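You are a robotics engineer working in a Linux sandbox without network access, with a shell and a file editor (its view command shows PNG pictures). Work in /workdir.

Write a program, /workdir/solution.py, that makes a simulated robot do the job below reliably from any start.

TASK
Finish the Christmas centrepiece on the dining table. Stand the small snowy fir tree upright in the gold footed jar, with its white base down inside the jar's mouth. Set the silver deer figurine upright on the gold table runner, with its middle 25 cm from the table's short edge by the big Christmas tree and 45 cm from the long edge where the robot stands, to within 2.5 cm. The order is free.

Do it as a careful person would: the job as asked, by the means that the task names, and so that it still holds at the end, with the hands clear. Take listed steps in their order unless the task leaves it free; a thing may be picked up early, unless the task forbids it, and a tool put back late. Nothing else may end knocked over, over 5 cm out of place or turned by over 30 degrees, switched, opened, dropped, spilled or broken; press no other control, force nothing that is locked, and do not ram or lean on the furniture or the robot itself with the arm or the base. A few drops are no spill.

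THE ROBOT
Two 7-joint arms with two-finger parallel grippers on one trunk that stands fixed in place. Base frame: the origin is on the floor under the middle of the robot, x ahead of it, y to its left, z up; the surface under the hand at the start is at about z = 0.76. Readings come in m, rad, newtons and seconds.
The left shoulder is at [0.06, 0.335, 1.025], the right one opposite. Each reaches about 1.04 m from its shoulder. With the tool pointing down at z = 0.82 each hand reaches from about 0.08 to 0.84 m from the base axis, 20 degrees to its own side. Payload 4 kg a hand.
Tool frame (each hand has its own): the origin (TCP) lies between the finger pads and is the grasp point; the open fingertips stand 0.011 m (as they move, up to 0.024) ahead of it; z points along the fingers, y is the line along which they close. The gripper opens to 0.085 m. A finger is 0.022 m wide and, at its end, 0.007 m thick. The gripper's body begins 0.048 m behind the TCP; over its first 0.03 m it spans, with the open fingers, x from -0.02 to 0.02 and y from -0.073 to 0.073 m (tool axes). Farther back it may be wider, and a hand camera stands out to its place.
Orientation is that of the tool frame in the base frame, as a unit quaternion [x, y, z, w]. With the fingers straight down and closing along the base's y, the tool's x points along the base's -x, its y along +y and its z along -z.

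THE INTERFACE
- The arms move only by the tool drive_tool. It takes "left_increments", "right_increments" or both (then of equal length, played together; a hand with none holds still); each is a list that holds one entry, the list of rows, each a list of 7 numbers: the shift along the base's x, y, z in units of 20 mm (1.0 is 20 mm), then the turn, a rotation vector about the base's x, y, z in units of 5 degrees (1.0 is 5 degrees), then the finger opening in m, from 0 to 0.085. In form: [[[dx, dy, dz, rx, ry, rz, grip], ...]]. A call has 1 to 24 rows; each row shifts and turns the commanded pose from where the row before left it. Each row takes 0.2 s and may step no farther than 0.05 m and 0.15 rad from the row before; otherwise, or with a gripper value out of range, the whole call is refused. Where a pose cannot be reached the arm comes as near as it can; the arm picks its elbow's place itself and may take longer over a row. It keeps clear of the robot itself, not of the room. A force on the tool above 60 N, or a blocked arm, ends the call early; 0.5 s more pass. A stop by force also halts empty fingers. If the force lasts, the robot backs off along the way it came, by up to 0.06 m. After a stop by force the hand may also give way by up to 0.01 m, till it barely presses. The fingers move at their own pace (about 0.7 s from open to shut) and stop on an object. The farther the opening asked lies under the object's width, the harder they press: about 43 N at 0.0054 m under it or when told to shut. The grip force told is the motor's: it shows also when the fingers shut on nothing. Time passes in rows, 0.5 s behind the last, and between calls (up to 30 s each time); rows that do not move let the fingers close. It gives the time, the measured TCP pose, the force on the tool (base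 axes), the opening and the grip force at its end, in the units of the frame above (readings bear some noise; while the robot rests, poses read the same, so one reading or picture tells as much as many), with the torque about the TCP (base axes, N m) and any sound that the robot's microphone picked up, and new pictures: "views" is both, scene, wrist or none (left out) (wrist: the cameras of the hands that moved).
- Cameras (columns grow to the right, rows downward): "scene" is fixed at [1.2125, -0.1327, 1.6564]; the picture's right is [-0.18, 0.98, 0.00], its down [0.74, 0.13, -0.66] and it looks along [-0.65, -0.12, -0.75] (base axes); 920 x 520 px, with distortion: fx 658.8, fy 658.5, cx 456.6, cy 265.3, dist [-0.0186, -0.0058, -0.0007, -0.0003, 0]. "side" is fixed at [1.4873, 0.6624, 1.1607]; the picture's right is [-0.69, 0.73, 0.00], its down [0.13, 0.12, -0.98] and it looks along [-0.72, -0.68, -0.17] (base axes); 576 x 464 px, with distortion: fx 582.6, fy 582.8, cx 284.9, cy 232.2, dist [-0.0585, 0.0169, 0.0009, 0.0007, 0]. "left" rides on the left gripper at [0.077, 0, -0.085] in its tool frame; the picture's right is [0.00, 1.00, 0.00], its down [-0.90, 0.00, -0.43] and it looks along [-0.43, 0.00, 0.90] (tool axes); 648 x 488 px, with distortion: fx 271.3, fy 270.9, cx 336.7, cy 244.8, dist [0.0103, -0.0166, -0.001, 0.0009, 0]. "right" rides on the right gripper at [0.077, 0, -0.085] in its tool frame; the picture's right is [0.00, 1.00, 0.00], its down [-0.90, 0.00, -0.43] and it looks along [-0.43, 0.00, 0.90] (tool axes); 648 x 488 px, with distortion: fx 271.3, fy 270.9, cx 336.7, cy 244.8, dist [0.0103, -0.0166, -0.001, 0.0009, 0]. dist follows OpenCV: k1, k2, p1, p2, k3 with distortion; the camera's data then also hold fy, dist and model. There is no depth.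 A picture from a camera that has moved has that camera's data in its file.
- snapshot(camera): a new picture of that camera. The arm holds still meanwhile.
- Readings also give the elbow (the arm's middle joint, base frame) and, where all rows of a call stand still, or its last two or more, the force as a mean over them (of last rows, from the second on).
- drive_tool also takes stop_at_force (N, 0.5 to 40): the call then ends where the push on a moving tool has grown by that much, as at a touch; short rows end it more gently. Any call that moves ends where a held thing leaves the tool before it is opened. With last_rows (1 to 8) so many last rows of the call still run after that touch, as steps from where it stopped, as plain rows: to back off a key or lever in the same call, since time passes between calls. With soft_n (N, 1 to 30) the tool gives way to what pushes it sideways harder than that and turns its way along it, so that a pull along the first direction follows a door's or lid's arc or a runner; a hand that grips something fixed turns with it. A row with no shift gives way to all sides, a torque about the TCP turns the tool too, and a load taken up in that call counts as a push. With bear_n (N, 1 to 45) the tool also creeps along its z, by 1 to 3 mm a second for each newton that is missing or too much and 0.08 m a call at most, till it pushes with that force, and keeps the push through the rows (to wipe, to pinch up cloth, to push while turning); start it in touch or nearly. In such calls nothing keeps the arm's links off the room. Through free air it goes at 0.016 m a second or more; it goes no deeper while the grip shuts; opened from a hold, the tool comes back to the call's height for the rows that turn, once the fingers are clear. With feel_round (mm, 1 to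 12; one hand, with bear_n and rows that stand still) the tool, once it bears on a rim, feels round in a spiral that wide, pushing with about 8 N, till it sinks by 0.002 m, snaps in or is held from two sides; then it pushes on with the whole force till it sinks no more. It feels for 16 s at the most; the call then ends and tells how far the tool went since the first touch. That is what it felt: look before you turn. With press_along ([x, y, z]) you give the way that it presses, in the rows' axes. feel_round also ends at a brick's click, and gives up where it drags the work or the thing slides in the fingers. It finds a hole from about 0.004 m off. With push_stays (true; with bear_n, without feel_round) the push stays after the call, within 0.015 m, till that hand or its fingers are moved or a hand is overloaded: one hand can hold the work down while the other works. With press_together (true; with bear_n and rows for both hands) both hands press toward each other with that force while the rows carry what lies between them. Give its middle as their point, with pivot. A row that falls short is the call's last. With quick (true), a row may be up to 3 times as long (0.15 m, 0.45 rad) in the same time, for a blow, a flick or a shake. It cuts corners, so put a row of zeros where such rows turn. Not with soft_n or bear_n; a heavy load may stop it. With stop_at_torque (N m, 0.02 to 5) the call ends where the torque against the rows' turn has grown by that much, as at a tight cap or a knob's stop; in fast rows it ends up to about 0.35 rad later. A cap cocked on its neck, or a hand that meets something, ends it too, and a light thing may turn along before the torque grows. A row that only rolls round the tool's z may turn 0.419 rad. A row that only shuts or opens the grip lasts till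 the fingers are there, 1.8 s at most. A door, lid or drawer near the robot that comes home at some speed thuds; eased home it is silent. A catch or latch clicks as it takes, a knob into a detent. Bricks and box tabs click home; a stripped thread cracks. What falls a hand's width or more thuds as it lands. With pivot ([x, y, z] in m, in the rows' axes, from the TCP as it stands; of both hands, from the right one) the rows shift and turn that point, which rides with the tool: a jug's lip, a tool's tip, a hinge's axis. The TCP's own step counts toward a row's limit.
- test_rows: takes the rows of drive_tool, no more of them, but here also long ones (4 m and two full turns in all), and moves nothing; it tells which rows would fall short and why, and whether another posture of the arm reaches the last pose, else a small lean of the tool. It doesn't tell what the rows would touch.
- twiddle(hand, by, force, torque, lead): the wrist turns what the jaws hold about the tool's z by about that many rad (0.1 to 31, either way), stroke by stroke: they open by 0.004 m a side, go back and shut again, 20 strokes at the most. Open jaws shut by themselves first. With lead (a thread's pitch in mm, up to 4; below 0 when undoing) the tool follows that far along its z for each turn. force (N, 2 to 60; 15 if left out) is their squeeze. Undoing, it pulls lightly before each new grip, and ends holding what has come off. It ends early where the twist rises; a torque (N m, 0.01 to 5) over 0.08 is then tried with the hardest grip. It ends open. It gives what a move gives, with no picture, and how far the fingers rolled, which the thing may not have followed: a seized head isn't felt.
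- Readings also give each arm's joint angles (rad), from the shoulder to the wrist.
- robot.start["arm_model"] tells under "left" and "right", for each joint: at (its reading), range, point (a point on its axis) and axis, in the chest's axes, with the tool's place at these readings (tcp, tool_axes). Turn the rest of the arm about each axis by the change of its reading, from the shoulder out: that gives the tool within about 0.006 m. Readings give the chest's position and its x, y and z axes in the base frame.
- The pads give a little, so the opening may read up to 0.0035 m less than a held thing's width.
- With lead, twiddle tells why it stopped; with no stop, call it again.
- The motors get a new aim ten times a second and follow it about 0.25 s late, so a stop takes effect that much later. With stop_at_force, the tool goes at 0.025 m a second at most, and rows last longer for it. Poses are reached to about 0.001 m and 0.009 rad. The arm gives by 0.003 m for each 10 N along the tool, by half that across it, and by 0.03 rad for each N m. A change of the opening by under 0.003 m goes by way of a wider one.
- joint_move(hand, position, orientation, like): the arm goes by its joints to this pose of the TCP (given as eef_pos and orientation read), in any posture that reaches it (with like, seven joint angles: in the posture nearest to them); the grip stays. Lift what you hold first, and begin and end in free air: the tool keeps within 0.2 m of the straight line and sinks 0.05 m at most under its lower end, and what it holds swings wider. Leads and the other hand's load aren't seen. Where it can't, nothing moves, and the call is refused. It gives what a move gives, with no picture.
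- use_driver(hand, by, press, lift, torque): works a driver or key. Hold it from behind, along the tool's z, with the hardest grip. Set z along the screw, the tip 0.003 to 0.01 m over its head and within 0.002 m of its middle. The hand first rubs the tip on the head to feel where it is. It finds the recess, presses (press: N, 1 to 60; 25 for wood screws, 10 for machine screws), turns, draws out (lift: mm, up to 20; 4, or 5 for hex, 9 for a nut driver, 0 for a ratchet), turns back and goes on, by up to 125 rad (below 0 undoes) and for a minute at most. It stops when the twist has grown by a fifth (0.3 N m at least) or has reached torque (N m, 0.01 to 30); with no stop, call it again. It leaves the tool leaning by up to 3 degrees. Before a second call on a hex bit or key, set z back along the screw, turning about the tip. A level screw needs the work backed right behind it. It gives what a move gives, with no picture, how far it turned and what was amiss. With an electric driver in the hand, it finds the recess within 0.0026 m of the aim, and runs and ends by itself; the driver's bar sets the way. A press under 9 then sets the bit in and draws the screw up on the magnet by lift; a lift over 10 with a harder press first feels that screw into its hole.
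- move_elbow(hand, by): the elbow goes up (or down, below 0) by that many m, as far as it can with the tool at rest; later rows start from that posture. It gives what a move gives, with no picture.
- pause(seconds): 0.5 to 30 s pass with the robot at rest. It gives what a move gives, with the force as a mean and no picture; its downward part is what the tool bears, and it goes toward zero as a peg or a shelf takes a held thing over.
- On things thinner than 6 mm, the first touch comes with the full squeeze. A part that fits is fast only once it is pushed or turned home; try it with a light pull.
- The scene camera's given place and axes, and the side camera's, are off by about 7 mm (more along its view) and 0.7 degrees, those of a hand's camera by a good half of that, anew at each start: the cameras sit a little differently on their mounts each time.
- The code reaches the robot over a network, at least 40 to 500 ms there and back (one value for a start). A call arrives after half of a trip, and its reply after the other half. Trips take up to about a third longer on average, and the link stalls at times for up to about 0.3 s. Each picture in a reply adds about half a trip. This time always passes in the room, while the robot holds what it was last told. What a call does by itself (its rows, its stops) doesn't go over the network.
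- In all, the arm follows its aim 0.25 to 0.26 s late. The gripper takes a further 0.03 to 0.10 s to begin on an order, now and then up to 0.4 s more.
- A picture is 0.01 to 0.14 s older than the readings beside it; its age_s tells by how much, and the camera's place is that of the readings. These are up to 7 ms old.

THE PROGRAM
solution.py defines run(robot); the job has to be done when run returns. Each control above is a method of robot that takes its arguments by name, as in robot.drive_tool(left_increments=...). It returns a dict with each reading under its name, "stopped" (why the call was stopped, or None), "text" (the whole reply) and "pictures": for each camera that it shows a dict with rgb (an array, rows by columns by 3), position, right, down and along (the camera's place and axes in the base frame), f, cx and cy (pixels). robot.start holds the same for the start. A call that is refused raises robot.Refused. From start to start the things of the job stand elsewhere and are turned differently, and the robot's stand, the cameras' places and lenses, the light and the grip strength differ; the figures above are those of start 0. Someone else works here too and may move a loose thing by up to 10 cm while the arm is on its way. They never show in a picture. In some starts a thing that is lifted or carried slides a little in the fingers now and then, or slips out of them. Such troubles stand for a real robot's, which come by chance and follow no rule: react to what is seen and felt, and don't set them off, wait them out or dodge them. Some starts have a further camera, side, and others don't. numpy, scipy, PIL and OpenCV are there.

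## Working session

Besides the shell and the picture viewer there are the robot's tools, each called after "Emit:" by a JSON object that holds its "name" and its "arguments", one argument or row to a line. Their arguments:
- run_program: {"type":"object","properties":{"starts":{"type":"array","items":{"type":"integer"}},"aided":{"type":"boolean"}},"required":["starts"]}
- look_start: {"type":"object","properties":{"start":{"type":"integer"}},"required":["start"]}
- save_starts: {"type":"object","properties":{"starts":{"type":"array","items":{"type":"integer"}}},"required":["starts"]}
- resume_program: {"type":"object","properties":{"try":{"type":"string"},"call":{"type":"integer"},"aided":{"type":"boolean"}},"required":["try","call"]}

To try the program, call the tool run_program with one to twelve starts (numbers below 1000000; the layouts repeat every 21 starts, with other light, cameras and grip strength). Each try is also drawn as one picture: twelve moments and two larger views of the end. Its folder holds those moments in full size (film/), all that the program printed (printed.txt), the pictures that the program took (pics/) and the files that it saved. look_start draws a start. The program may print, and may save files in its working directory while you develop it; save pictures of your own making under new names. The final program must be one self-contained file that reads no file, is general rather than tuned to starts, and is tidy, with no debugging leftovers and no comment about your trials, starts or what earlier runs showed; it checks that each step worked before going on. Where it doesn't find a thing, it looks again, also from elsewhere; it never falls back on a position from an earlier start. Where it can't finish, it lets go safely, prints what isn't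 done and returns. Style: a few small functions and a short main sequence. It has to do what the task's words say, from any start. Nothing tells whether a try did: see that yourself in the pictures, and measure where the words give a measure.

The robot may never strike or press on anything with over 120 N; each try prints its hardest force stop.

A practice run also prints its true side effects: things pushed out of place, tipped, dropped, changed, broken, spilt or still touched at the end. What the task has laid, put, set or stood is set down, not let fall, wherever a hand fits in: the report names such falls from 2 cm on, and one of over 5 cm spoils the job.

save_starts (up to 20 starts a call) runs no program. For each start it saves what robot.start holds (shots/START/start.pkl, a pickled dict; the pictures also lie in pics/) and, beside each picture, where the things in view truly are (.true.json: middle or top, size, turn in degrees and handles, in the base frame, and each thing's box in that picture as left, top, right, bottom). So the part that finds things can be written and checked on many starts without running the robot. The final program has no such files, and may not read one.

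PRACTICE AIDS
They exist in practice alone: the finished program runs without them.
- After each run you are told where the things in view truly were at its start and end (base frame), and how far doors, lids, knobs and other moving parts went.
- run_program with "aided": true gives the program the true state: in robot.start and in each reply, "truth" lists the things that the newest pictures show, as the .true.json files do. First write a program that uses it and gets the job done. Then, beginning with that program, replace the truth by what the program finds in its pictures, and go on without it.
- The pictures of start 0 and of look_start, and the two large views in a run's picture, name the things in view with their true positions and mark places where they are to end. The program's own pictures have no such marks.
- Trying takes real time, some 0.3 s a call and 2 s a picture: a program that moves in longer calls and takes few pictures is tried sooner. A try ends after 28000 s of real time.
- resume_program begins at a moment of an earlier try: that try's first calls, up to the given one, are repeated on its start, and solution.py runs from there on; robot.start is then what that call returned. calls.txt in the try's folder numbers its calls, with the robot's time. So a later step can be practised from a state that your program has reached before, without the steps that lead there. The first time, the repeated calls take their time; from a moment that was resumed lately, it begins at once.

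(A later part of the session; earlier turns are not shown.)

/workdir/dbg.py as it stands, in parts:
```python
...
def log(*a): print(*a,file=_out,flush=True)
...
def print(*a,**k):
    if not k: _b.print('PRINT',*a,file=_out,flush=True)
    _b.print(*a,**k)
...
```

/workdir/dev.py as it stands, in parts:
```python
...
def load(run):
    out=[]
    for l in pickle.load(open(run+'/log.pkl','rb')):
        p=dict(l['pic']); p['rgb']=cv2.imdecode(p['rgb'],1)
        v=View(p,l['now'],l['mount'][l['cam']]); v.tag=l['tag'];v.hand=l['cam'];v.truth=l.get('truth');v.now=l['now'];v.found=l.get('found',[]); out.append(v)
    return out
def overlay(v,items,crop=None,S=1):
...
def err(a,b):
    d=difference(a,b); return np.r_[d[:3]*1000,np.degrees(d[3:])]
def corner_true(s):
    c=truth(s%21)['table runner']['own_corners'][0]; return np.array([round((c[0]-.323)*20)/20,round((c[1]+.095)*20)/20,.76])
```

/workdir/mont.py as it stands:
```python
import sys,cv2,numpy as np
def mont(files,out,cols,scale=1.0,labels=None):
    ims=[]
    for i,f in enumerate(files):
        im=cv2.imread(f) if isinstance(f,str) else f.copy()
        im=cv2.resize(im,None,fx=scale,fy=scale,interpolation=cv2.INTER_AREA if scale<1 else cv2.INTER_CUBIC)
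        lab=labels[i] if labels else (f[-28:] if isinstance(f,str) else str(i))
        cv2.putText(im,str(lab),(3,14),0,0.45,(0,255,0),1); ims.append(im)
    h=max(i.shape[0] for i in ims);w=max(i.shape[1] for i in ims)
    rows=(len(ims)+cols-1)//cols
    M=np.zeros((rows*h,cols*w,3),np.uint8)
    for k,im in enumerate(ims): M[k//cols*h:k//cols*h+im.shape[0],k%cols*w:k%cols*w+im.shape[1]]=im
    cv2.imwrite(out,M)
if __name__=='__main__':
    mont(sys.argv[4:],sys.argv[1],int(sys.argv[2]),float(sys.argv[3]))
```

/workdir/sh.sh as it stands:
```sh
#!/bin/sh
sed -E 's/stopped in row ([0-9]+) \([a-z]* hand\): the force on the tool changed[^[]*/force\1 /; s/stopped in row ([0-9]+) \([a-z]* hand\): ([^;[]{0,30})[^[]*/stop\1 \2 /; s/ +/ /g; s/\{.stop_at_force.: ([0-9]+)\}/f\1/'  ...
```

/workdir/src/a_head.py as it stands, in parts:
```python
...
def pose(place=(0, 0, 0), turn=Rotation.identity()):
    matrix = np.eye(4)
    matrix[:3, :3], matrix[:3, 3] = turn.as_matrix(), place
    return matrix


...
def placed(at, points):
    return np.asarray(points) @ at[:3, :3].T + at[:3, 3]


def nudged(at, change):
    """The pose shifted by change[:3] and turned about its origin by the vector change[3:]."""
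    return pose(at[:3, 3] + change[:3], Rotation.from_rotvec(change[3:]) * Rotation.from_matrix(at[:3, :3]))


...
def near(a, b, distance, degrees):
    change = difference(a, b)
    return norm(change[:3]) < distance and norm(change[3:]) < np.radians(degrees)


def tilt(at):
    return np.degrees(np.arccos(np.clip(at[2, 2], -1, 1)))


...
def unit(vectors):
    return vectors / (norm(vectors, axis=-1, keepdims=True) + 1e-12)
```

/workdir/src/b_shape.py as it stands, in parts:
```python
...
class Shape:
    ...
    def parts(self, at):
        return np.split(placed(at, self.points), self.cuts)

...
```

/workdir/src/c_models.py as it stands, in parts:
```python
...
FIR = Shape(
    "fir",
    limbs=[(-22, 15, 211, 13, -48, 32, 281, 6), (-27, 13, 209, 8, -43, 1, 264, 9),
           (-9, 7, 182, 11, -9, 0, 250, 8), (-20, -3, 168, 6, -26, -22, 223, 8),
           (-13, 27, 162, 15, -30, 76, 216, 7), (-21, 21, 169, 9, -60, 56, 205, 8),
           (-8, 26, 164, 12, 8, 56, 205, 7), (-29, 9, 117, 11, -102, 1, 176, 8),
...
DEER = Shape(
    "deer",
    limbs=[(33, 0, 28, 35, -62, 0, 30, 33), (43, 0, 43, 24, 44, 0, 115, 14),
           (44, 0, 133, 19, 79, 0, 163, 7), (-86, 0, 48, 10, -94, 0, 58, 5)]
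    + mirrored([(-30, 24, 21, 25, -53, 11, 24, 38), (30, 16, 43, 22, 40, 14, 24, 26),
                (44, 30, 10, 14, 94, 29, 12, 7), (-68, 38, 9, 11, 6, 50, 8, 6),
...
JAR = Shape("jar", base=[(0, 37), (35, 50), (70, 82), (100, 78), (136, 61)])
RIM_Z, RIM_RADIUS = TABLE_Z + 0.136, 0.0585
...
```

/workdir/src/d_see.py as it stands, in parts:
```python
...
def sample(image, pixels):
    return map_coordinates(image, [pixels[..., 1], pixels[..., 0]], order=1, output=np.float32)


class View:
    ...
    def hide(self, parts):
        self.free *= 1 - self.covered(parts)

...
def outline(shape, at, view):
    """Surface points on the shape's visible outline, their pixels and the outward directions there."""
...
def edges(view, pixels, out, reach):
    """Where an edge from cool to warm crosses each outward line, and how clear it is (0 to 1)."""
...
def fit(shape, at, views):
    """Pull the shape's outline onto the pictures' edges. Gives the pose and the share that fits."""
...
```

Emit:
{"name": "run_program", "arguments": {
  "starts": [105,106,107,108,109,110,111,112,113,114,115]
}}

```text
start 105: the program ran to its end; ended at 470 s after 292 calls; force stops 0; side effects: none; picture: runs/015_start105/film.png
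truly, at the start (base frame, m): small snowy fir tree middle [0.553, -0.172, 0.905], turned -90.0 degrees; deer figurine middle [0.418, 0.036, 0.844], turned -90.0 degrees; table runner middle [0.846, -0.663, 0.761], its own corners [[0.673, 0.255, 0.761], [0.672, -1.577, 0.761], [1.017, -1.579, 0.761], [1.017, 0.252, 0.761]], 100% lying open; hammered ball ornament middle [0.716, -0.447, 0.798], turned -120.0 degrees; glitter bauble middle [0.496, 0.463, 1.035], turned -11.0 degrees; jar lid middle [0.77, -0.307, 0.816], turned -50.0 degrees; pine sprig middle [0.881, -0.353, 0.913], turned -115.0 degrees; marbled platter middle [0.804, -0.609, 0.986], turned -87.0 degrees; plate easel middle [0.777, -0.61, 0.925], turned -87.0 degrees; tuft of snow batting middle [0.866, -0.382, 0.823]; toy sleigh middle [0.857, -0.399, 0.831], turned -115.0 degrees; footed jar middle [0.84, -0.198, 0.829], turned -90.0 degrees
truly, at the end (base frame, m): small snowy fir tree middle [0.834, -0.172, 0.968], turned -70.0 degrees; deer figurine middle [0.799, 0.099, 0.846], turned 169.0 degrees; table runner middle [0.846, -0.663, 0.761], its own corners [[0.673, 0.255, 0.761], [0.672, -1.577, 0.761], [1.017, -1.579, 0.761], [1.017, 0.252, 0.761]], 100% lying open; glitter bauble middle [0.496, 0.463, 1.035], turned -11.0 degrees; bauble middle [0.402, 0.613, 1.229], turned -31.0 degrees

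start 106: the program ran to its end; ended at 497 s after 292 calls; force stops 0; side effects: none; picture: runs/015_start106/film.png
truly, at the start (base frame, m): small snowy fir tree middle [0.453, -0.172, 0.905], turned -90.0 degrees; deer figurine middle [0.309, 0.179, 0.844], turned -90.0 degrees; table runner middle [0.746, -0.663, 0.761], its own corners [[0.573, 0.255, 0.761], [0.572, -1.577, 0.761], [0.917, -1.579, 0.761], [0.917, 0.252, 0.761]], 100% lying open; jar lid middle [0.67, -0.307, 0.816], turned -50.0 degrees; pine sprig middle [0.781, -0.353, 0.913], turned -115.0 degrees; footed jar middle [0.74, -0.198, 0.829], turned -90.0 degrees; glitter bauble middle [0.396, 0.463, 1.035], turned -11.0 degrees; hammered ball ornament middle [0.616, -0.447, 0.798], turned -120.0 degrees; tuft of snow batting middle [0.766, -0.382, 0.823]; toy sleigh middle [0.757, -0.399, 0.831], turned -115.0 degrees; marbled platter middle [0.704, -0.609, 0.986], turned -87.0 degrees
truly, at the end (base frame, m): small snowy fir tree middle [0.734, -0.172, 0.968], turned -71.0 degrees; deer figurine middle [0.7, 0.097, 0.846], turned 169.0 degrees; table runner middle [0.746, -0.663, 0.761], its own corners [[0.573, 0.255, 0.761], [0.572, -1.577, 0.761], [0.917, -1.579, 0.761], [0.917, 0.252, 0.761]], 100% lying open; glitter bauble middle [0.396, 0.463, 1.035], turned -11.0 degrees; bauble middle [0.532, 0.601, 1.322], turned 10.0 degrees; bauble middle [0.302, 0.613, 1.229], turned -31.0 degrees; glitter bauble middle [0.37, 0.613, 1.346], turned -20.0 degrees

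start 107: the program ran to its end; ended at 617 s after 285 calls; force stops 0; side effects: none; picture: runs/015_start107/film.png
truly, at the start (base frame, m): small snowy fir tree middle [0.553, -0.122, 0.905], turned -90.0 degrees; deer figurine middle [0.469, 0.164, 0.844], turned -90.0 degrees; table runner middle [0.846, -0.613, 0.761], its own corners [[0.673, 0.305, 0.761], [0.672, -1.527, 0.761], [1.017, -1.529, 0.761], [1.017, 0.302, 0.761]], 100% lying open; glitter bauble middle [0.496, 0.513, 1.035], turned -11.0 degrees; hammered ball ornament middle [0.716, -0.397, 0.798], turned -120.0 degrees; jar lid middle [0.77, -0.257, 0.816], turned -50.0 degrees; pine sprig middle [0.881, -0.303, 0.913], turned -115.0 degrees; footed jar middle [0.84, -0.148, 0.829], turned -90.0 degrees; bauble middle [0.394, 0.611, 0.912], turned -28.0 degrees; tuft of snow batting middle [0.866, -0.332, 0.823]; toy sleigh middle [0.857, -0.349, 0.831], turned -115.0 degrees
truly, at the end (base frame, m): small snowy fir tree middle [0.835, -0.119, 0.968], turned -70.0 degrees; deer figurine middle [0.801, 0.149, 0.846], turned 169.0 degrees; table runner middle [0.846, -0.613, 0.761], its own corners [[0.673, 0.305, 0.761], [0.672, -1.527, 0.761], [1.017, -1.529, 0.761], [1.017, 0.302, 0.761]], 100% lying open; glitter bauble middle [0.496, 0.513, 1.035], turned -11.0 degrees; bauble middle [0.402, 0.663, 1.229], turned -31.0 degrees

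start 108: the program ran to its end; ended at 617 s after 292 calls; force stops 0; side effects: none; picture: runs/015_start108/film.png
truly, at the start (base frame, m): small snowy fir tree middle [0.503, -0.172, 0.905], turned -90.0 degrees; deer figurine middle [0.355, 0.128, 0.844], turned -90.0 degrees; table runner middle [0.796, -0.663, 0.761], its own corners [[0.623, 0.255, 0.761], [0.622, -1.577, 0.761], [0.967, -1.579, 0.761], [0.967, 0.252, 0.761]], 100% lying open; glitter bauble middle [0.446, 0.463, 1.035], turned -11.0 degrees; bauble middle [0.344, 0.561, 0.912], turned -28.0 degrees; jar lid middle [0.72, -0.307, 0.816], turned -50.0 degrees; hammered ball ornament middle [0.666, -0.447, 0.798], turned -120.0 degrees
truly, at the end (base frame, m): small snowy fir tree middle [0.785, -0.169, 0.967], turned -71.0 degrees; deer figurine middle [0.751, 0.1, 0.846], turned 170.0 degrees; table runner middle [0.796, -0.663, 0.761], its own corners [[0.623, 0.255, 0.761], [0.622, -1.577, 0.761], [0.967, -1.579, 0.761], [0.967, 0.252, 0.761]], 100% lying open; glitter bauble middle [0.446, 0.463, 1.035], turned -11.0 degrees

start 109: the program ran to its end; ended at 832 s after 424 calls; force stops 0; side effects: none; picture: runs/015_start109/film.png
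truly, at the start (base frame, m): small snowy fir tree middle [0.464, -0.173, 0.905], turned 1.0 degrees; deer figurine middle [0.408, 0.204, 0.844], turned -90.0 degrees; table runner middle [0.796, -0.613, 0.761], its own corners [[0.622, 0.305, 0.761], [0.622, -1.526, 0.761], [0.967, -1.529, 0.761], [0.967, 0.302, 0.761]], 100% lying open; glitter bauble middle [0.446, 0.513, 1.035], turned -11.0 degrees; jar lid middle [0.72, -0.257, 0.816], turned -50.0 degrees; hammered ball ornament middle [0.666, -0.397, 0.798], turned -120.0 degrees; pine sprig middle [0.831, -0.303, 0.913], turned -115.0 degrees; bauble middle [0.344, 0.611, 0.912], turned -28.0 degrees; footed jar middle [0.79, -0.148, 0.829], turned -90.0 degrees
truly, at the end (base frame, m): small snowy fir tree middle [0.784, -0.121, 0.966], turned -71.0 degrees; deer figurine middle [0.752, 0.15, 0.845], turned 170.0 degrees; table runner middle [0.796, -0.613, 0.761], its own corners [[0.622, 0.305, 0.761], [0.622, -1.526, 0.761], [0.967, -1.529, 0.761], [0.967, 0.302, 0.761]], 100% lying open; glitter bauble middle [0.446, 0.513, 1.035], turned -11.0 degrees; bauble middle [0.352, 0.663, 1.229], turned -31.0 degrees
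Trying again: the fir is not where it was expected

start 110: the program ran to its end; ended at 736 s after 427 calls; force stops 0; side effects: none; picture: runs/015_start110/film.png
truly, at the start (base frame, m): small snowy fir tree middle [0.39, -0.24, 0.905], turned 85.0 degrees; deer figurine middle [0.411, 0.18, 0.844], turned -90.0 degrees; table runner middle [0.796, -0.663, 0.761], its own corners [[0.623, 0.255, 0.761], [0.622, -1.577, 0.761], [0.967, -1.579, 0.761], [0.967, 0.252, 0.761]], 100% lying open; glitter bauble middle [0.446, 0.463, 1.035], turned -11.0 degrees; jar lid middle [0.72, -0.307, 0.816], turned -50.0 degrees; hammered ball ornament middle [0.666, -0.447, 0.798], turned -120.0 degrees; pine sprig middle [0.831, -0.353, 0.913], turned -115.0 degrees; footed jar middle [0.79, -0.198, 0.829], turned -90.0 degrees; bauble middle [0.344, 0.561, 0.912], turned -28.0 degrees; tuft of snow batting middle [0.816, -0.382, 0.823]; toy sleigh middle [0.807, -0.399, 0.831], turned -115.0 degrees
truly, at the end (base frame, m): small snowy fir tree middle [0.783, -0.17, 0.968], turned -71.0 degrees; deer figurine middle [0.75, 0.099, 0.846], turned 169.0 degrees; table runner middle [0.796, -0.663, 0.761], its own corners [[0.622, 0.254, 0.761], [0.622, -1.577, 0.761], [0.967, -1.579, 0.761], [0.967, 0.252, 0.761]], 100% lying open; glitter bauble middle [0.446, 0.463, 1.035], turned -11.0 degrees; glitter bauble middle [0.42, 0.613, 1.346], turned -20.0 degrees; bauble middle [0.582, 0.601, 1.322], turned 10.0 degrees
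Trying again: the fir is not where it was expected

start 111: the program ran to its end; ended at 600 s after 363 calls; force stops 0; side effects: none; picture: runs/015_start111/film.png
truly, at the start (base frame, m): small snowy fir tree middle [0.342, -0.176, 0.905], turned 175.0 degrees; deer figurine middle [0.308, 0.136, 0.844], turned -90.0 degrees; table runner middle [0.746, -0.613, 0.761], its own corners [[0.573, 0.305, 0.761], [0.572, -1.527, 0.761], [0.917, -1.529, 0.761], [0.917, 0.302, 0.761]], 100% lying open; hammered ball ornament middle [0.616, -0.397, 0.798], turned -120.0 degrees; pine sprig middle [0.781, -0.303, 0.913], turned -115.0 degrees; jar lid middle [0.67, -0.257, 0.816], turned -50.0 degrees; glitter bauble middle [0.396, 0.513, 1.035], turned -11.0 degrees; footed jar middle [0.74, -0.148, 0.829], turned -90.0 degrees; tuft of snow batting middle [0.766, -0.332, 0.823]; toy sleigh middle [0.757, -0.349, 0.831], turned -115.0 degrees; marbled platter middle [0.704, -0.559, 0.986], turned -87.0 degrees; plate easel middle [0.677, -0.56, 0.925], turned -87.0 degrees
truly, at the end (base frame, m): small snowy fir tree middle [0.741, -0.118, 0.967], turned -86.0 degrees; deer figurine middle [0.702, 0.148, 0.846], turned 169.0 degrees; table runner middle [0.746, -0.613, 0.761], its own corners [[0.573, 0.305, 0.761], [0.572, -1.527, 0.761], [0.917, -1.529, 0.761], [0.917, 0.302, 0.761]], 100% lying open; glitter bauble middle [0.396, 0.513, 1.035], turned -11.0 degrees
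Trying again: the deer is not where it was expected

start 112: the program ran to its end; ended at 601 s after 342 calls; force stops 0; side effects: none; picture: runs/015_start112/film.png
truly, at the start (base frame, m): small snowy fir tree middle [0.503, -0.072, 0.905], turned -90.0 degrees; deer figurine middle [0.348, 0.153, 0.844], turned -90.0 degrees; table runner middle [0.796, -0.563, 0.761], its own corners [[0.622, 0.355, 0.761], [0.622, -1.476, 0.761], [0.967, -1.479, 0.761], [0.967, 0.352, 0.761]], 100% lying open; jar lid middle [0.72, -0.207, 0.816], turned -50.0 degrees; glitter bauble middle [0.446, 0.563, 1.035], turned -11.0 degrees; hammered ball ornament middle [0.666, -0.347, 0.798], turned -120.0 degrees; footed jar middle [0.79, -0.098, 0.829], turned -90.0 degrees; pine sprig middle [0.831, -0.253, 0.913], turned -115.0 degrees
truly, at the end (base frame, m): small snowy fir tree middle [0.784, -0.071, 0.967], turned -70.0 degrees; deer figurine middle [0.75, 0.198, 0.846], turned 169.0 degrees; table runner middle [0.796, -0.563, 0.761], its own corners [[0.622, 0.355, 0.761], [0.622, -1.476, 0.761], [0.967, -1.479, 0.761], [0.967, 0.352, 0.761]], 100% lying open; glitter bauble middle [0.446, 0.563, 1.035], turned -11.0 degrees
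Trying again: the deer is not where it was expected

start 113: the program ran to its end; ended at 726 s after 475 calls; force stops 0; side effects: none; picture: runs/015_start113/film.png
truly, at the start (base frame, m): small snowy fir tree middle [0.407, -0.196, 0.905], turned 103.0 degrees; jar top [0.74, -0.148, 0.803], turned -90.0 degrees; deer figurine middle [0.324, 0.108, 0.844], turned -90.0 degrees; table runner middle [0.746, -0.613, 0.761], its own corners [[0.573, 0.305, 0.761], [0.572, -1.527, 0.761], [0.917, -1.529, 0.761], [0.917, 0.302, 0.761]], 100% lying open; jar lid middle [0.67, -0.257, 0.816], turned -50.0 degrees; pine sprig middle [0.781, -0.303, 0.913], turned -115.0 degrees; hammered ball ornament middle [0.616, -0.397, 0.798], turned -120.0 degrees; footed jar middle [0.74, -0.148, 0.829], turned -90.0 degrees; glitter bauble middle [0.396, 0.513, 1.035], turned -11.0 degrees; tuft of snow batting middle [0.766, -0.332, 0.823]; toy sleigh middle [0.757, -0.349, 0.831], turned -115.0 degrees; marbled platter middle [0.704, -0.559, 0.986], turned -87.0 degrees; plate easel middle [0.677, -0.56, 0.925], turned -87.0 degrees
truly, at the end (base frame, m): small snowy fir tree middle [0.734, -0.121, 0.968], turned -70.0 degrees; deer figurine middle [0.7, 0.149, 0.846], turned 169.0 degrees; table runner middle [0.746, -0.613, 0.761], its own corners [[0.573, 0.305, 0.761], [0.572, -1.527, 0.761], [0.917, -1.529, 0.761], [0.917, 0.302, 0.761]], 100% lying open; glitter bauble middle [0.396, 0.513, 1.035], turned -11.0 degrees
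The deer has slid in the fingers; setting it down for a new grip.

start 114: the program ran to its end; ended at 656 s after 413 calls; force stops 0; side effects: none; picture: runs/015_start114/film.png
truly, at the start (base frame, m): small snowy fir tree middle [0.478, -0.235, 0.905], turned -176.0 degrees; deer figurine middle [0.392, 0.143, 0.844], turned -90.0 degrees; table runner middle [0.796, -0.663, 0.761], its own corners [[0.623, 0.255, 0.761], [0.622, -1.577, 0.761], [0.967, -1.579, 0.761], [0.967, 0.252, 0.761]], 100% lying open; glitter bauble middle [0.446, 0.463, 1.035], turned -11.0 degrees; jar lid middle [0.72, -0.307, 0.816], turned -50.0 degrees; hammered ball ornament middle [0.666, -0.447, 0.798], turned -120.0 degrees; footed jar middle [0.79, -0.198, 0.829], turned -90.0 degrees; pine sprig middle [0.831, -0.353, 0.913], turned -115.0 degrees; tuft of snow batting middle [0.816, -0.382, 0.823]; toy sleigh middle [0.807, -0.399, 0.831], turned -115.0 degrees
truly, at the end (base frame, m): small snowy fir tree middle [0.783, -0.17, 0.967], turned -71.0 degrees; deer figurine middle [0.751, 0.099, 0.845], turned 170.0 degrees; table runner middle [0.796, -0.663, 0.761], its own corners [[0.623, 0.255, 0.761], [0.622, -1.577, 0.761], [0.967, -1.579, 0.761], [0.967, 0.252, 0.761]], 100% lying open; glitter bauble middle [0.446, 0.463, 1.035], turned -11.0 degrees
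Trying again: the deer is not where it was expected
The deer has slid in the fingers; setting it down for a new grip.

start 115: the program ran to its end; ended at 2554 s after 1124 calls; force stops 0; side effects: fir is still touched; picture: runs/015_start115/film.png
truly, at the start (base frame, m): small snowy fir tree middle [0.421, -0.178, 0.905], turned 74.0 degrees; jar top [0.79, -0.148, 0.803], turned -90.0 degrees; deer figurine middle [0.373, 0.056, 0.844], turned -90.0 degrees; table runner middle [0.796, -0.613, 0.761], its own corners [[0.623, 0.305, 0.761], [0.622, -1.527, 0.761], [0.967, -1.529, 0.761], [0.967, 0.302, 0.761]], 100% lying open; jar lid middle [0.72, -0.257, 0.816], turned -50.0 degrees; hammered ball ornament middle [0.666, -0.397, 0.798], turned -120.0 degrees; pine sprig middle [0.831, -0.303, 0.913], turned -115.0 degrees; footed jar middle [0.79, -0.148, 0.829], turned -90.0 degrees; glitter bauble middle [0.446, 0.513, 1.035], turned -11.0 degrees; tuft of snow batting middle [0.816, -0.332, 0.823]; toy sleigh middle [0.807, -0.349, 0.831], turned -115.0 degrees; marbled platter middle [0.754, -0.559, 0.986], turned -87.0 degrees; plate easel middle [0.727, -0.56, 0.925], turned -87.0 degrees
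truly, at the end (base frame, m): small snowy fir tree middle [0.224, -0.258, 0.751], turned 31.0 degrees; jar top [0.79, -0.148, 0.803], turned -90.0 degrees; deer figurine middle [0.75, 0.149, 0.846], turned 169.0 degrees; table runner middle [0.796, -0.613, 0.761], its own corners [[0.623, 0.305, 0.761], [0.622, -1.527, 0.761], [0.967, -1.529, 0.761], [0.967, 0.302, 0.761]], 100% lying open; glitter bauble middle [0.446, 0.513, 1.035], turned -11.0 degrees
Trying again: the fir is not where it was expected
Trying again: the fir is not where it was expected
Trying again: the fir is not where it was expected
Trying again: the fir is not where it was expected
Trying again: the fir is not where it was expected
Trying again: the fir is not where it was expected
Trying again: the fir is not where it was expected
Not done: the fir is not in its place (the fir, the jar or the table's corner was not found).
```

```bash
cd /workdir; grep -E "LOCATE|PRINT|PLAN|FAIL" runs/015_start115/out.txt | head -60 | ./sh.sh 125
```

```text
LOCATE fir 10 [ 0.432 -0.152 0.759] yaw 74 tilt 0.4 q 0.75 14.8s
LOCATE deer 10 [0.373 0.056 0.759] yaw -90 tilt 0.2 q 0.92 3.6s
PLAN fir right grasp [-0.027 0.01 0.232] hd 55 p 45 end [ 0.789 -0.147 0.822] yaw -70 tilt 0.0
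LOCATE fir 2 [ 0.433 -0.155 0.757] yaw 74 tilt 0.8 q 0.85 0.3s
LOCATE fir 2 [ 0.432 -0.156 0.758] yaw 74 tilt 1.0 q 0.81 0.4s
LOCATE fir 2 [ 0.432 -0.155 0.758] yaw 74 tilt 0.9 q 0.78 0.3s
LOCATE fir 2 [ 0.431 -0.151 0.76 ] yaw 74 tilt 1.0 q 0.74 0.3s
LOCATE fir 2 [ 0.414 -0.16 0.8 ] yaw 56 tilt 3.6 q 0.82 0.8s
PLAN fir right grasp [-0.022 -0. 0.23 ] hd 71 p 47 end [ 0.789 -0.147 0.822] yaw -70 tilt 0.0
LOCATE fir 2 [ 0.414 -0.161 0.936] yaw 55 tilt 3.5 q 0.72 9.1s
LOCATE fir 2 [ 0.616 -0.293 1.027] yaw 30 tilt 46.5 q 0.50 10.8s
LOCATE fir 3 [ 0.509 -0.158 0.935] yaw 24 tilt 2.7 q 0.52 13.5s
PRINT Trying again: the fir is not where it was expected
 233 right [ 0.415 -0.177 0.988] hd 129 p 45 FAIL force19 [-3.6 1.2 4.5 -0.6 -0.1 0. ] F [-0.2, -0.5, 1.2] gap 0.0433 q [-0.5
LOCATE fir 4 [ 0.41 -0.162 0.759] yaw 57 tilt 0.3 q 0.76 17.4s
PLAN fir right grasp [-0.027 0.01 0.232] hd 70 p 45 end [ 0.789 -0.147 0.822] yaw -70 tilt 0.0
LOCATE fir 2 [ 0.41 -0.164 0.757] yaw 57 tilt 0.8 q 0.82 0.3s
LOCATE fir 2 [ 0.41 -0.163 0.757] yaw 57 tilt 0.8 q 0.80 0.3s
LOCATE fir 2 [ 0.411 -0.165 0.758] yaw 57 tilt 1.1 q 0.77 0.3s
LOCATE fir 2 [ 0.412 -0.159 0.76 ] yaw 57 tilt 0.4 q 0.78 0.2s
LOCATE fir 2 [ 0.397 -0.164 0.798] yaw 57 tilt 2.5 q 0.85 0.3s
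PLAN fir right grasp [-0.024 0.007 0.232] hd 68 p 47 end [ 0.789 -0.147 0.822] yaw -70 tilt 0.0
LOCATE fir 2 [ 0.397 -0.168 0.934] yaw 57 tilt 3.2 q 0.65 8.7s
LOCATE fir 3 [ 0.395 -0.166 0.935] yaw 57 tilt 3.8 q 0.61 13.8s
LOCATE fir 2 [ 0.497 -0.165 0.937] yaw 25 tilt 1.9 q 0.52 8.7s
LOCATE fir 3 [ 0.494 -0.164 0.936] yaw 25 tilt 2.6 q 0.52 14.0s
PRINT Trying again: the fir is not where it was expected
 437 right [ 0.387 -0.178 0.988] hd 127 p 45 FAIL force19 [ 0.6 1.2 6.4 0.5 -0.1 -0.2] F [0.2, -0.8, 1.0] gap 0.0483 q [-0.2 
LOCATE fir 4 [ 0.394 -0.166 0.759] yaw 57 tilt 0.4 q 0.77 20.2s
PLAN fir right grasp [-0.027 0.01 0.232] hd 70 p 45 end [ 0.789 -0.147 0.822] yaw -70 tilt 0.0
LOCATE fir 2 [ 0.393 -0.165 0.759] yaw 57 tilt 0.2 q 0.68 0.3s
LOCATE fir 2 [ 0.395 -0.166 0.758] yaw 58 tilt 0.3 q 0.70 0.3s
LOCATE fir 2 [ 0.395 -0.165 0.759] yaw 57 tilt 0.4 q 0.62 0.3s
LOCATE fir 3 [ 0.394 -0.164 0.759] yaw 57 tilt 0.6 q 0.65 0.4s
LOCATE fir 2 [ 0.396 -0.165 0.76 ] yaw 58 tilt 0.9 q 0.66 0.3s
LOCATE fir 2 [ 0.377 -0.177 0.8 ] yaw 53 tilt 3.9 q 0.74 11.1s
PLAN fir right grasp [-0.024 0.003 0.229] hd 70 p 44 end [ 0.789 -0.147 0.822] yaw -70 tilt 0.0
LOCATE fir 2 [ 0.377 -0.178 0.937] yaw 53 tilt 3.7 q 0.67 11.0s
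LOCATE fir 2 [ 0.482 -0.174 0.936] yaw 23 tilt 3.6 q 0.49 9.6s
LOCATE fir 3 [ 0.481 -0.17 0.936] yaw 22 tilt 2.8 q 0.55 14.0s
PRINT Trying again: the fir is not where it was expected
 645 right [ 0.371 -0.182 0.988] hd 128 p 45 FAIL force19 [-0.1 -0.6 4.7 -0.6 -0.1 -0.1] F [0.0, -0.2, 0.5] gap 0.0435 q [-0.
LOCATE fir 4 [ 0.376 -0.184 0.759] yaw 60 tilt 0.5 q 0.77 19.5s
PLAN fir right grasp [-0.027 0.01 0.232] hd 55 p 45 end [ 0.789 -0.147 0.822] yaw -70 tilt 0.0
LOCATE fir 2 [ 0.377 -0.185 0.758] yaw 60 tilt 0.6 q 0.81 0.3s
LOCATE fir 2 [ 0.376 -0.185 0.759] yaw 60 tilt 0.9 q 0.80 0.3s
LOCATE fir 2 [ 0.376 -0.186 0.759] yaw 60 tilt 1.2 q 0.79 0.3s
LOCATE fir 2 [ 0.377 -0.18 0.759] yaw 60 tilt 0.8 q 0.73 0.3s
LOCATE fir 2 [ 0.361 -0.186 0.796] yaw 46 tilt 3.0 q 0.79 11.4s
PLAN fir right grasp [-0.025 0.002 0.234] hd 66 p 47 end [ 0.789 -0.147 0.822] yaw -70 tilt 0.0
LOCATE fir 2 [ 0.354 -0.187 0.938] yaw 45 tilt 4.4 q 0.75 9.5s
LOCATE fir 2 [ 0.465 -0.178 0.939] yaw 10 tilt 2.4 q 0.51 10.1s
LOCATE fir 3 [ 0.463 -0.176 0.938] yaw 11 tilt 3.5 q 0.52 13.7s
PRINT Trying again: the fir is not where it was expected
 843 right [ 0.355 -0.201 0.988] hd 116 p 45 FAIL force20 [-1.7 1.6 7.5 -0.3 -0.3 -0.2] F [-0.6, 0.8, 0.4] gap 0.0441 q [-0. 
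LOCATE fir 4 [ 0.35 -0.19 0.759] yaw 44 tilt 0.6 q 0.76 21.3s
PLAN fir right grasp [-0.027 0.01 0.232] hd 85 p 45 end [ 0.789 -0.147 0.822] yaw -70 tilt 0.0
LOCATE fir 2 [ 0.352 -0.191 0.758] yaw 44 tilt 0.7 q 0.80 0.3s
LOCATE fir 2 [ 0.35 -0.19 0.758] yaw 44 tilt 0.7 q 0.74 0.3s
LOCATE fir 2 [ 0.351 -0.188 0.76 ] yaw 44 tilt 0.2 q 0.79 0.4s
```

View /workdir/runs/015_start115/film.png

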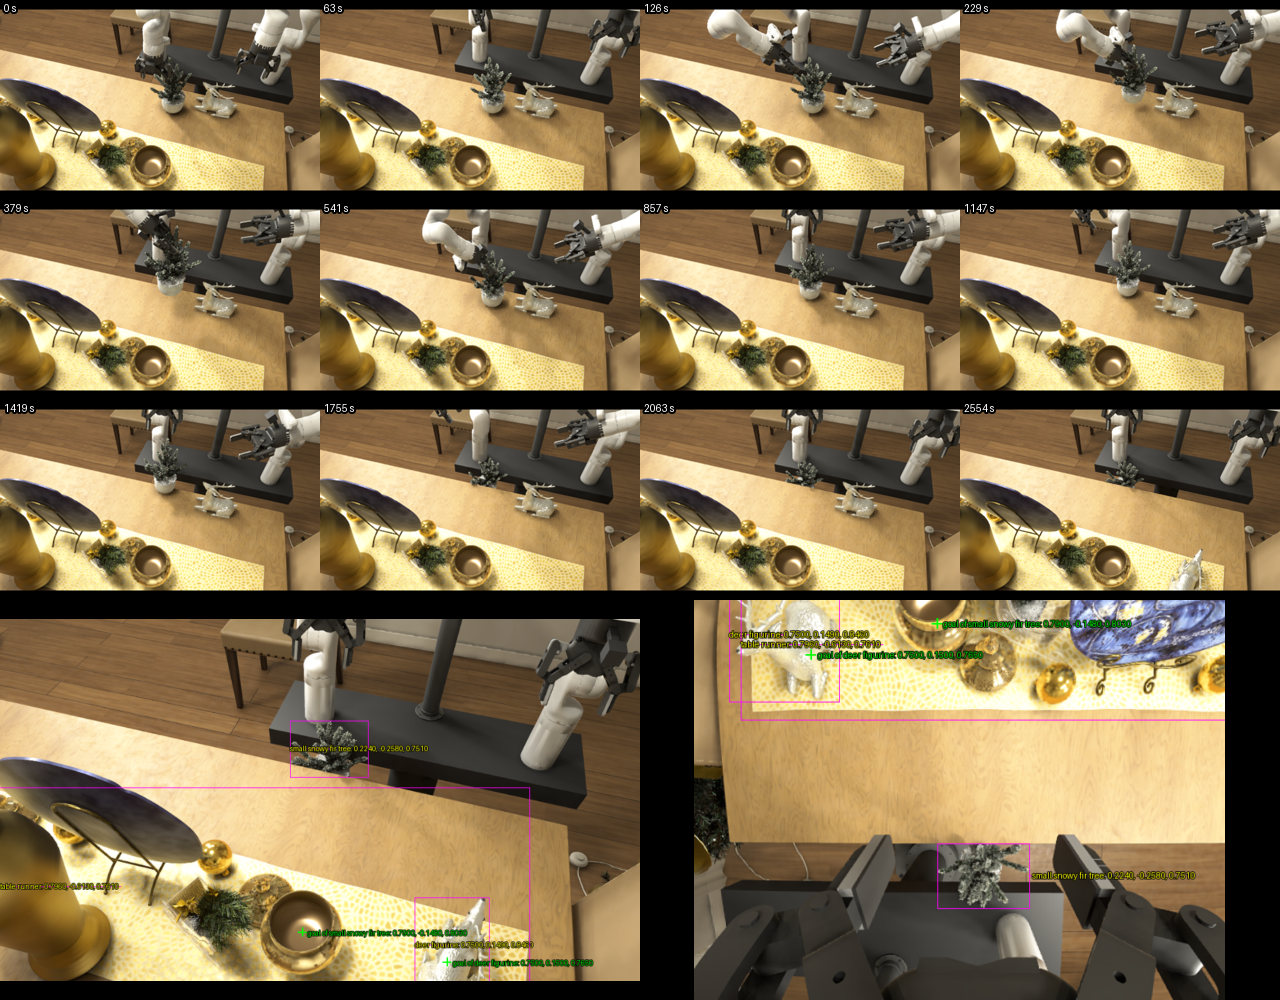

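```bash
cd /workdir; cat > t1.py <<'E'
from dev import *
V=load('runs/015_start115')
ims=[]
for i,v in enumerate(V):
    if v.found and v.found[0][1]==3 and v.found[0][2][1]<.56:
        at=v.found[0][2][0]
        for w in V[i-2:i+1]:
            ims.append(overlay(w,[(FIR,at)],420)); 
            idx,px,out=outline(FIR,at,w); sc=max(1,.3/norm(placed(at,FIR.core).mean(0)-w.camera[:3,3])); f,c=edges(w,px,out,3*sc); g=((f-px)*out).sum(1)/sc
            print(i,w.hand,len(idx),(c**2).mean(),(c**2*(abs(g)<1.6)).mean())
        for w in V[i-2:i+1]:
            w.rgb=np.dstack([np.clip(128+w.warmth*200,0,255).astype(np.uint8)]*3); ims.append(overlay(w,[(FIR,at)],420))
        break
cv2.imwrite('v/a.png',np.vstack([np.hstack(ims[:3]),np.hstack(ims[3:6])]))
E
python t1.py; for s in 105 106 107 108 109 110 111 112 113 114; do echo -n "$s: "; grep LOCATE runs/015_start$s/out.txt | awk '{q=$(NF-1); if(q<0.72) printf "%s%s:%s ",substr($2,1,1),$3,q}'; echo; done
```

```text
27 left 437 0.5978052 0.5840871
27 left 382 0.48678377 0.42527944
27 right 165 0.7163999 0.57420874
105: 
106: 
107: f2:0.67 f2:0.71 f3:0.59 
108: 
109: f2:0.07 f3:0.06 
110: f2:0.18 f3:0.15 
111: d2:0.25 d3:0.20 
112: d2:0.18 d3:0.20 
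113: f3:0.68 
114: d2:0.13 d3:0.20 
```

View /workdir/v/a.png

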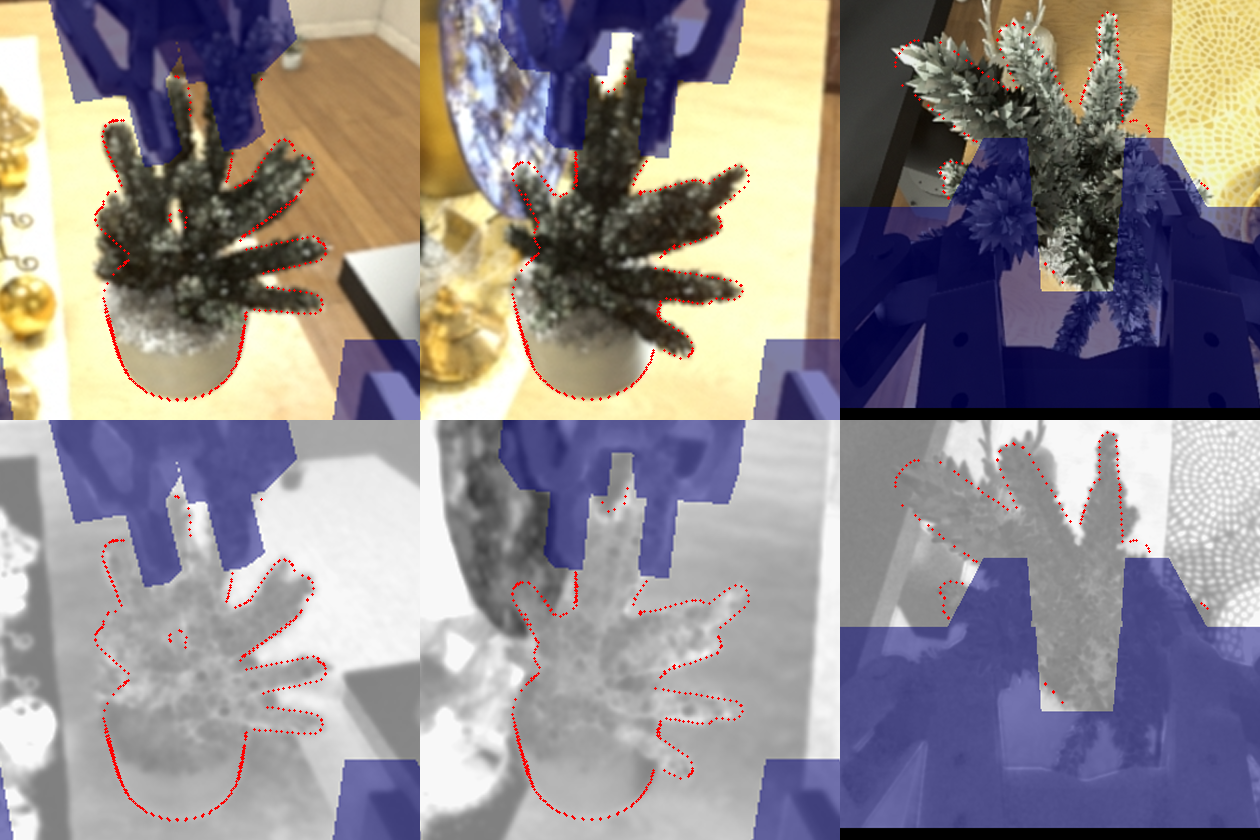

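```bash
cd /workdir; cat > t2.py <<'E'
import sys
from dev import *
import dev
def prep(v,k,cap=.6):
    b=cv2.GaussianBlur(v.rgb.astype(np.float32),(0,0),0.8); red,green,blue=cv2.split(np.log(b+25))
    v.warmth=np.minimum((red-blue)*(1+k*np.clip((b[...,0]-225)/30,0,1)),cap)
def mk(mode):
    def edges(view, pixels, out, reach):
        offsets = np.linspace(-reach, reach, 25)
        line = pixels[:, None] + offsets[:, None] * out[:, None]
        warmer, lighter = (sample(image, line + 1.5 * out[:, None]) - sample(image, line - 1.5 * out[:, None]) for image in (view.warmth, view.light))
        contrast = mode(warmer,lighter)
        best = (contrast * np.exp(-(offsets / reach) ** 2)).argmax(1)
        rows = np.arange(len(pixels))
        return line[rows, best], np.minimum(contrast[rows, best] / 0.15, 1)
    return edges
A=lambda w,l:np.maximum(w+.5*abs(l),0)
B=lambda w,l:np.maximum(w,0)+.5*abs(l)
variants=[('A',0,A),('B',0,B),('A.5',.5,A),('A1',1,A),('B.5',.5,B)]
rng=np.random.default_rng(0)
for run in sys.argv[1:]:
    V=load('runs/'+run)[:130]; s=int(run.split('start')[1]); c=corner_true(s); jar=JAR.parts(pose(c+[.49,-.548,0]))
    res={n:[] for n,_,_ in variants}
    for i,v in enumerate(V):
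        for name,n,(at,q) in v.found:
            if q<.505 or n==10: continue
            shape=FIR if name=='fir' else DEER; views=V[i-n+1:i+1]
            if at[2,3]<RIM_Z:
                for w in views: w.hide(jar)
            offs=[nudged(at,np.r_[unit(rng.normal(size=3))*.04,0,0,rng.normal()*.7]) for _ in range(2)]
            for vn,k,mode in variants:
                for w in views: prep(w,k)
                dev.edges=mk(mode)
                a,q1=fit(shape,at,views); fs=[fit(shape,o,views) for o in offs]
                res[vn].append((name=='fir',q1,max([f[1] for f in fs if not near(f[0],a,.012,8)],default=0),norm(err(a,at)[:3]),tilt(a) if at[2,3]<.7605 and tilt(at)<5 else np.nan))
    print(run)
    for vn in res:
        r=np.array(res[vn]); print('  %4s'%vn,*['| %s true min %.2f med %.2f false max %.2f med %.2f d %.1f tilt %.2f'%('fir' if f else 'deer',x[:,1].min(),np.median(x[:,1]),x[:,2].max(),np.median(x[:,2]),x[:,3].max(),np.nanmean(x[:,4])) for f in (1,0) for x in [r[r[:,0]==f]] if len(x)],flush=True)
E
export OMP_NUM_THREADS=1 OPENBLAS_NUM_THREADS=1; (python t2.py 015_start115 015_start113 > o1.txt 2>&1 &  python t2.py 015_start107 014_start0 > o2.txt 2>&1; wait); cat o1.txt o2.txt
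```

```text
015_start115
     A | fir true min 0.49 med 0.74 false max 0.50 med 0.35 d 7.0 tilt 0.71
     B | fir true min 0.63 med 0.79 false max 0.50 med 0.36 d 7.7 tilt 0.64
   A.5 | fir true min 0.54 med 0.81 false max 0.56 med 0.38 d 11.6 tilt 0.63
    A1 | fir true min 0.49 med 0.83 false max 0.52 med 0.40 d 12.3 tilt 0.60
   B.5 | fir true min 0.59 med 0.84 false max 0.60 med 0.41 d 11.2 tilt 0.61
015_start113
     A | fir true min 0.68 med 0.83 false max 0.49 med 0.35 d 0.2 tilt 0.45 | deer true min 0.73 med 0.86 false max 0.67 med 0.33 d 7.4 tilt 0.28
     B | fir true min 0.80 med 0.88 false max 0.50 med 0.38 d 0.8 tilt 0.41 | deer true min 0.72 med 0.87 false max 0.61 med 0.34 d 7.2 tilt 0.27
   A.5 | fir true min 0.77 med 0.87 false max 0.49 med 0.37 d 2.7 tilt 0.56 | deer true min 0.74 med 0.87 false max 0.65 med 0.31 d 6.3 tilt 0.40
    A1 | fir true min 0.78 med 0.87 false max 0.47 med 0.39 d 3.4 tilt 0.53 | deer true min 0.77 med 0.88 false max 0.61 med 0.33 d 6.6 tilt 0.43
   B.5 | fir true min 0.82 med 0.90 false max 0.51 med 0.39 d 2.8 tilt 0.55 | deer true min 0.74 med 0.87 false max 0.59 med 0.31 d 6.2 tilt 0.42
015_start107
     A | fir true min 0.59 med 0.78 false max 0.53 med 0.38 d 0.3 tilt 1.24 | deer true min 0.72 med 0.86 false max 0.61 med 0.36 d 0.8 tilt 0.62
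     B | fir true min 0.73 med 0.85 false max 0.52 med 0.41 d 3.4 tilt 1.12 | deer true min 0.73 med 0.88 false max 0.59 med 0.36 d 0.7 tilt 0.54
   A.5 | fir true min 0.70 med 0.83 false max 0.53 med 0.39 d 2.8 tilt 0.98 | deer true min 0.73 med 0.87 false max 0.63 med 0.35 d 1.9 tilt 0.50
    A1 | fir true min 0.72 med 0.83 false max 0.53 med 0.39 d 3.2 tilt 0.79 | deer true min 0.74 med 0.88 false max 0.66 med 0.39 d 3.6 tilt 0.51
   B.5 | fir true min 0.79 med 0.87 false max 0.55 med 0.41 d 2.9 tilt 0.97 | deer true min 0.72 med 0.87 false max 0.64 med 0.36 d 1.9 tilt 0.54
014_start0
     A | fir true min 0.72 med 0.85 false max 0.49 med 0.41 d 0.3 tilt 0.81 | deer true min 0.71 med 0.83 false max 0.58 med 0.32 d 0.3 tilt 0.61
     B | fir true min 0.79 med 0.87 false max 0.49 med 0.42 d 0.6 tilt 0.79 | deer true min 0.70 med 0.83 false max 0.58 med 0.33 d 0.2 tilt 0.62
   A.5 | fir true min 0.73 med 0.86 false max 0.51 med 0.42 d 1.6 tilt 0.77 | deer true min 0.72 med 0.84 false max 0.69 med 0.36 d 1.2 tilt 0.70
    A1 | fir true min 0.74 med 0.87 false max 0.51 med 0.42 d 2.5 tilt 0.70 | deer true min 0.75 med 0.86 false max 0.61 med 0.36 d 1.6 tilt 0.74
   B.5 | fir true min 0.79 med 0.87 false max 0.51 med 0.44 d 1.6 tilt 0.76 | deer true min 0.71 med 0.84 false max 0.59 med 0.37 d 1.2 tilt 0.69
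```

```bash
cd /workdir; sed -i "s/^variants=.*/variants=[('B75',0,lambda w,l:np.maximum(w,0)+.75*abs(l)),('B1',0,lambda w,l:np.maximum(w,0)+abs(l)),('Bs',0,lambda w,l:np.maximum(w,0)+np.maximum(l,-.5*l)),('B.2',.2,B)]/" t2.py
export OMP_NUM_THREADS=1 OPENBLAS_NUM_THREADS=1; (python t2.py 015_start115 015_start113 > o1.txt 2>&1 &  python t2.py 015_start107 014_start0 > o2.txt 2>&1; wait); cat o1.txt o2.txt
```

```text
015_start115
   B75 | fir true min 0.61 med 0.86 false max 0.58 med 0.43 d 6.5 tilt 0.55
    B1 | fir true min 0.68 med 0.89 false max 0.70 med 0.48 d 3.2 tilt 0.52
    Bs | fir true min 0.54 med 0.87 false max 0.73 med 0.44 d 16.6 tilt 0.57
   B.2 | fir true min 0.64 med 0.80 false max 0.50 med 0.37 d 6.9 tilt 0.64
015_start113
   B75 | fir true min 0.86 med 0.91 false max 0.56 med 0.43 d 1.4 tilt 0.37 | deer true min 0.73 med 0.88 false max 0.77 med 0.37 d 6.9 tilt 0.28
    B1 | fir true min 0.87 med 0.93 false max 0.59 med 0.47 d 2.2 tilt 0.35 | deer true min 0.76 med 0.90 false max 0.71 med 0.39 d 6.8 tilt 0.25
    Bs | fir true min 0.87 med 0.92 false max 0.56 med 0.44 d 2.2 tilt 0.37 | deer true min 0.74 med 0.87 false max 0.74 med 0.36 d 7.0 tilt 0.29
   B.2 | fir true min 0.81 med 0.89 false max 0.51 med 0.39 d 2.1 tilt 0.44 | deer true min 0.74 med 0.86 false max 0.59 med 0.31 d 7.4 tilt 0.37
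015_start107
   B75 | fir true min 0.81 med 0.90 false max 0.57 med 0.46 d 4.9 tilt 0.93 | deer true min 0.76 med 0.90 false max 0.59 med 0.42 d 1.2 tilt 0.53
    B1 | fir true min 0.86 med 0.92 false max 0.62 med 0.53 d 5.2 tilt 0.81 | deer true min 0.78 med 0.91 false max 0.56 med 0.44 d 1.3 tilt 0.56
    Bs | fir true min 0.85 med 0.91 false max 0.61 med 0.46 d 5.3 tilt 0.83 | deer true min 0.75 med 0.89 false max 0.64 med 0.39 d 1.1 tilt 0.40
   B.2 | fir true min 0.75 med 0.86 false max 0.55 med 0.41 d 3.4 tilt 1.10 | deer true min 0.74 med 0.87 false max 0.61 med 0.35 d 0.8 tilt 0.51
014_start0
   B75 | fir true min 0.86 med 0.90 false max 0.56 med 0.48 d 0.9 tilt 0.69 | deer true min 0.72 med 0.85 false max 0.64 med 0.36 d 0.8 tilt 0.62
    B1 | fir true min 0.89 med 0.92 false max 0.62 med 0.50 d 1.5 tilt 0.62 | deer true min 0.74 med 0.88 false max 0.60 med 0.37 d 0.8 tilt 0.63
    Bs | fir true min 0.87 med 0.91 false max 0.58 med 0.48 d 1.6 tilt 0.70 | deer true min 0.73 med 0.84 false max 0.68 med 0.38 d 0.9 tilt 0.60
   B.2 | fir true min 0.79 med 0.87 false max 0.51 med 0.43 d 0.7 tilt 0.81 | deer true min 0.71 med 0.84 false max 0.60 med 0.33 d 1.0 tilt 0.65
```

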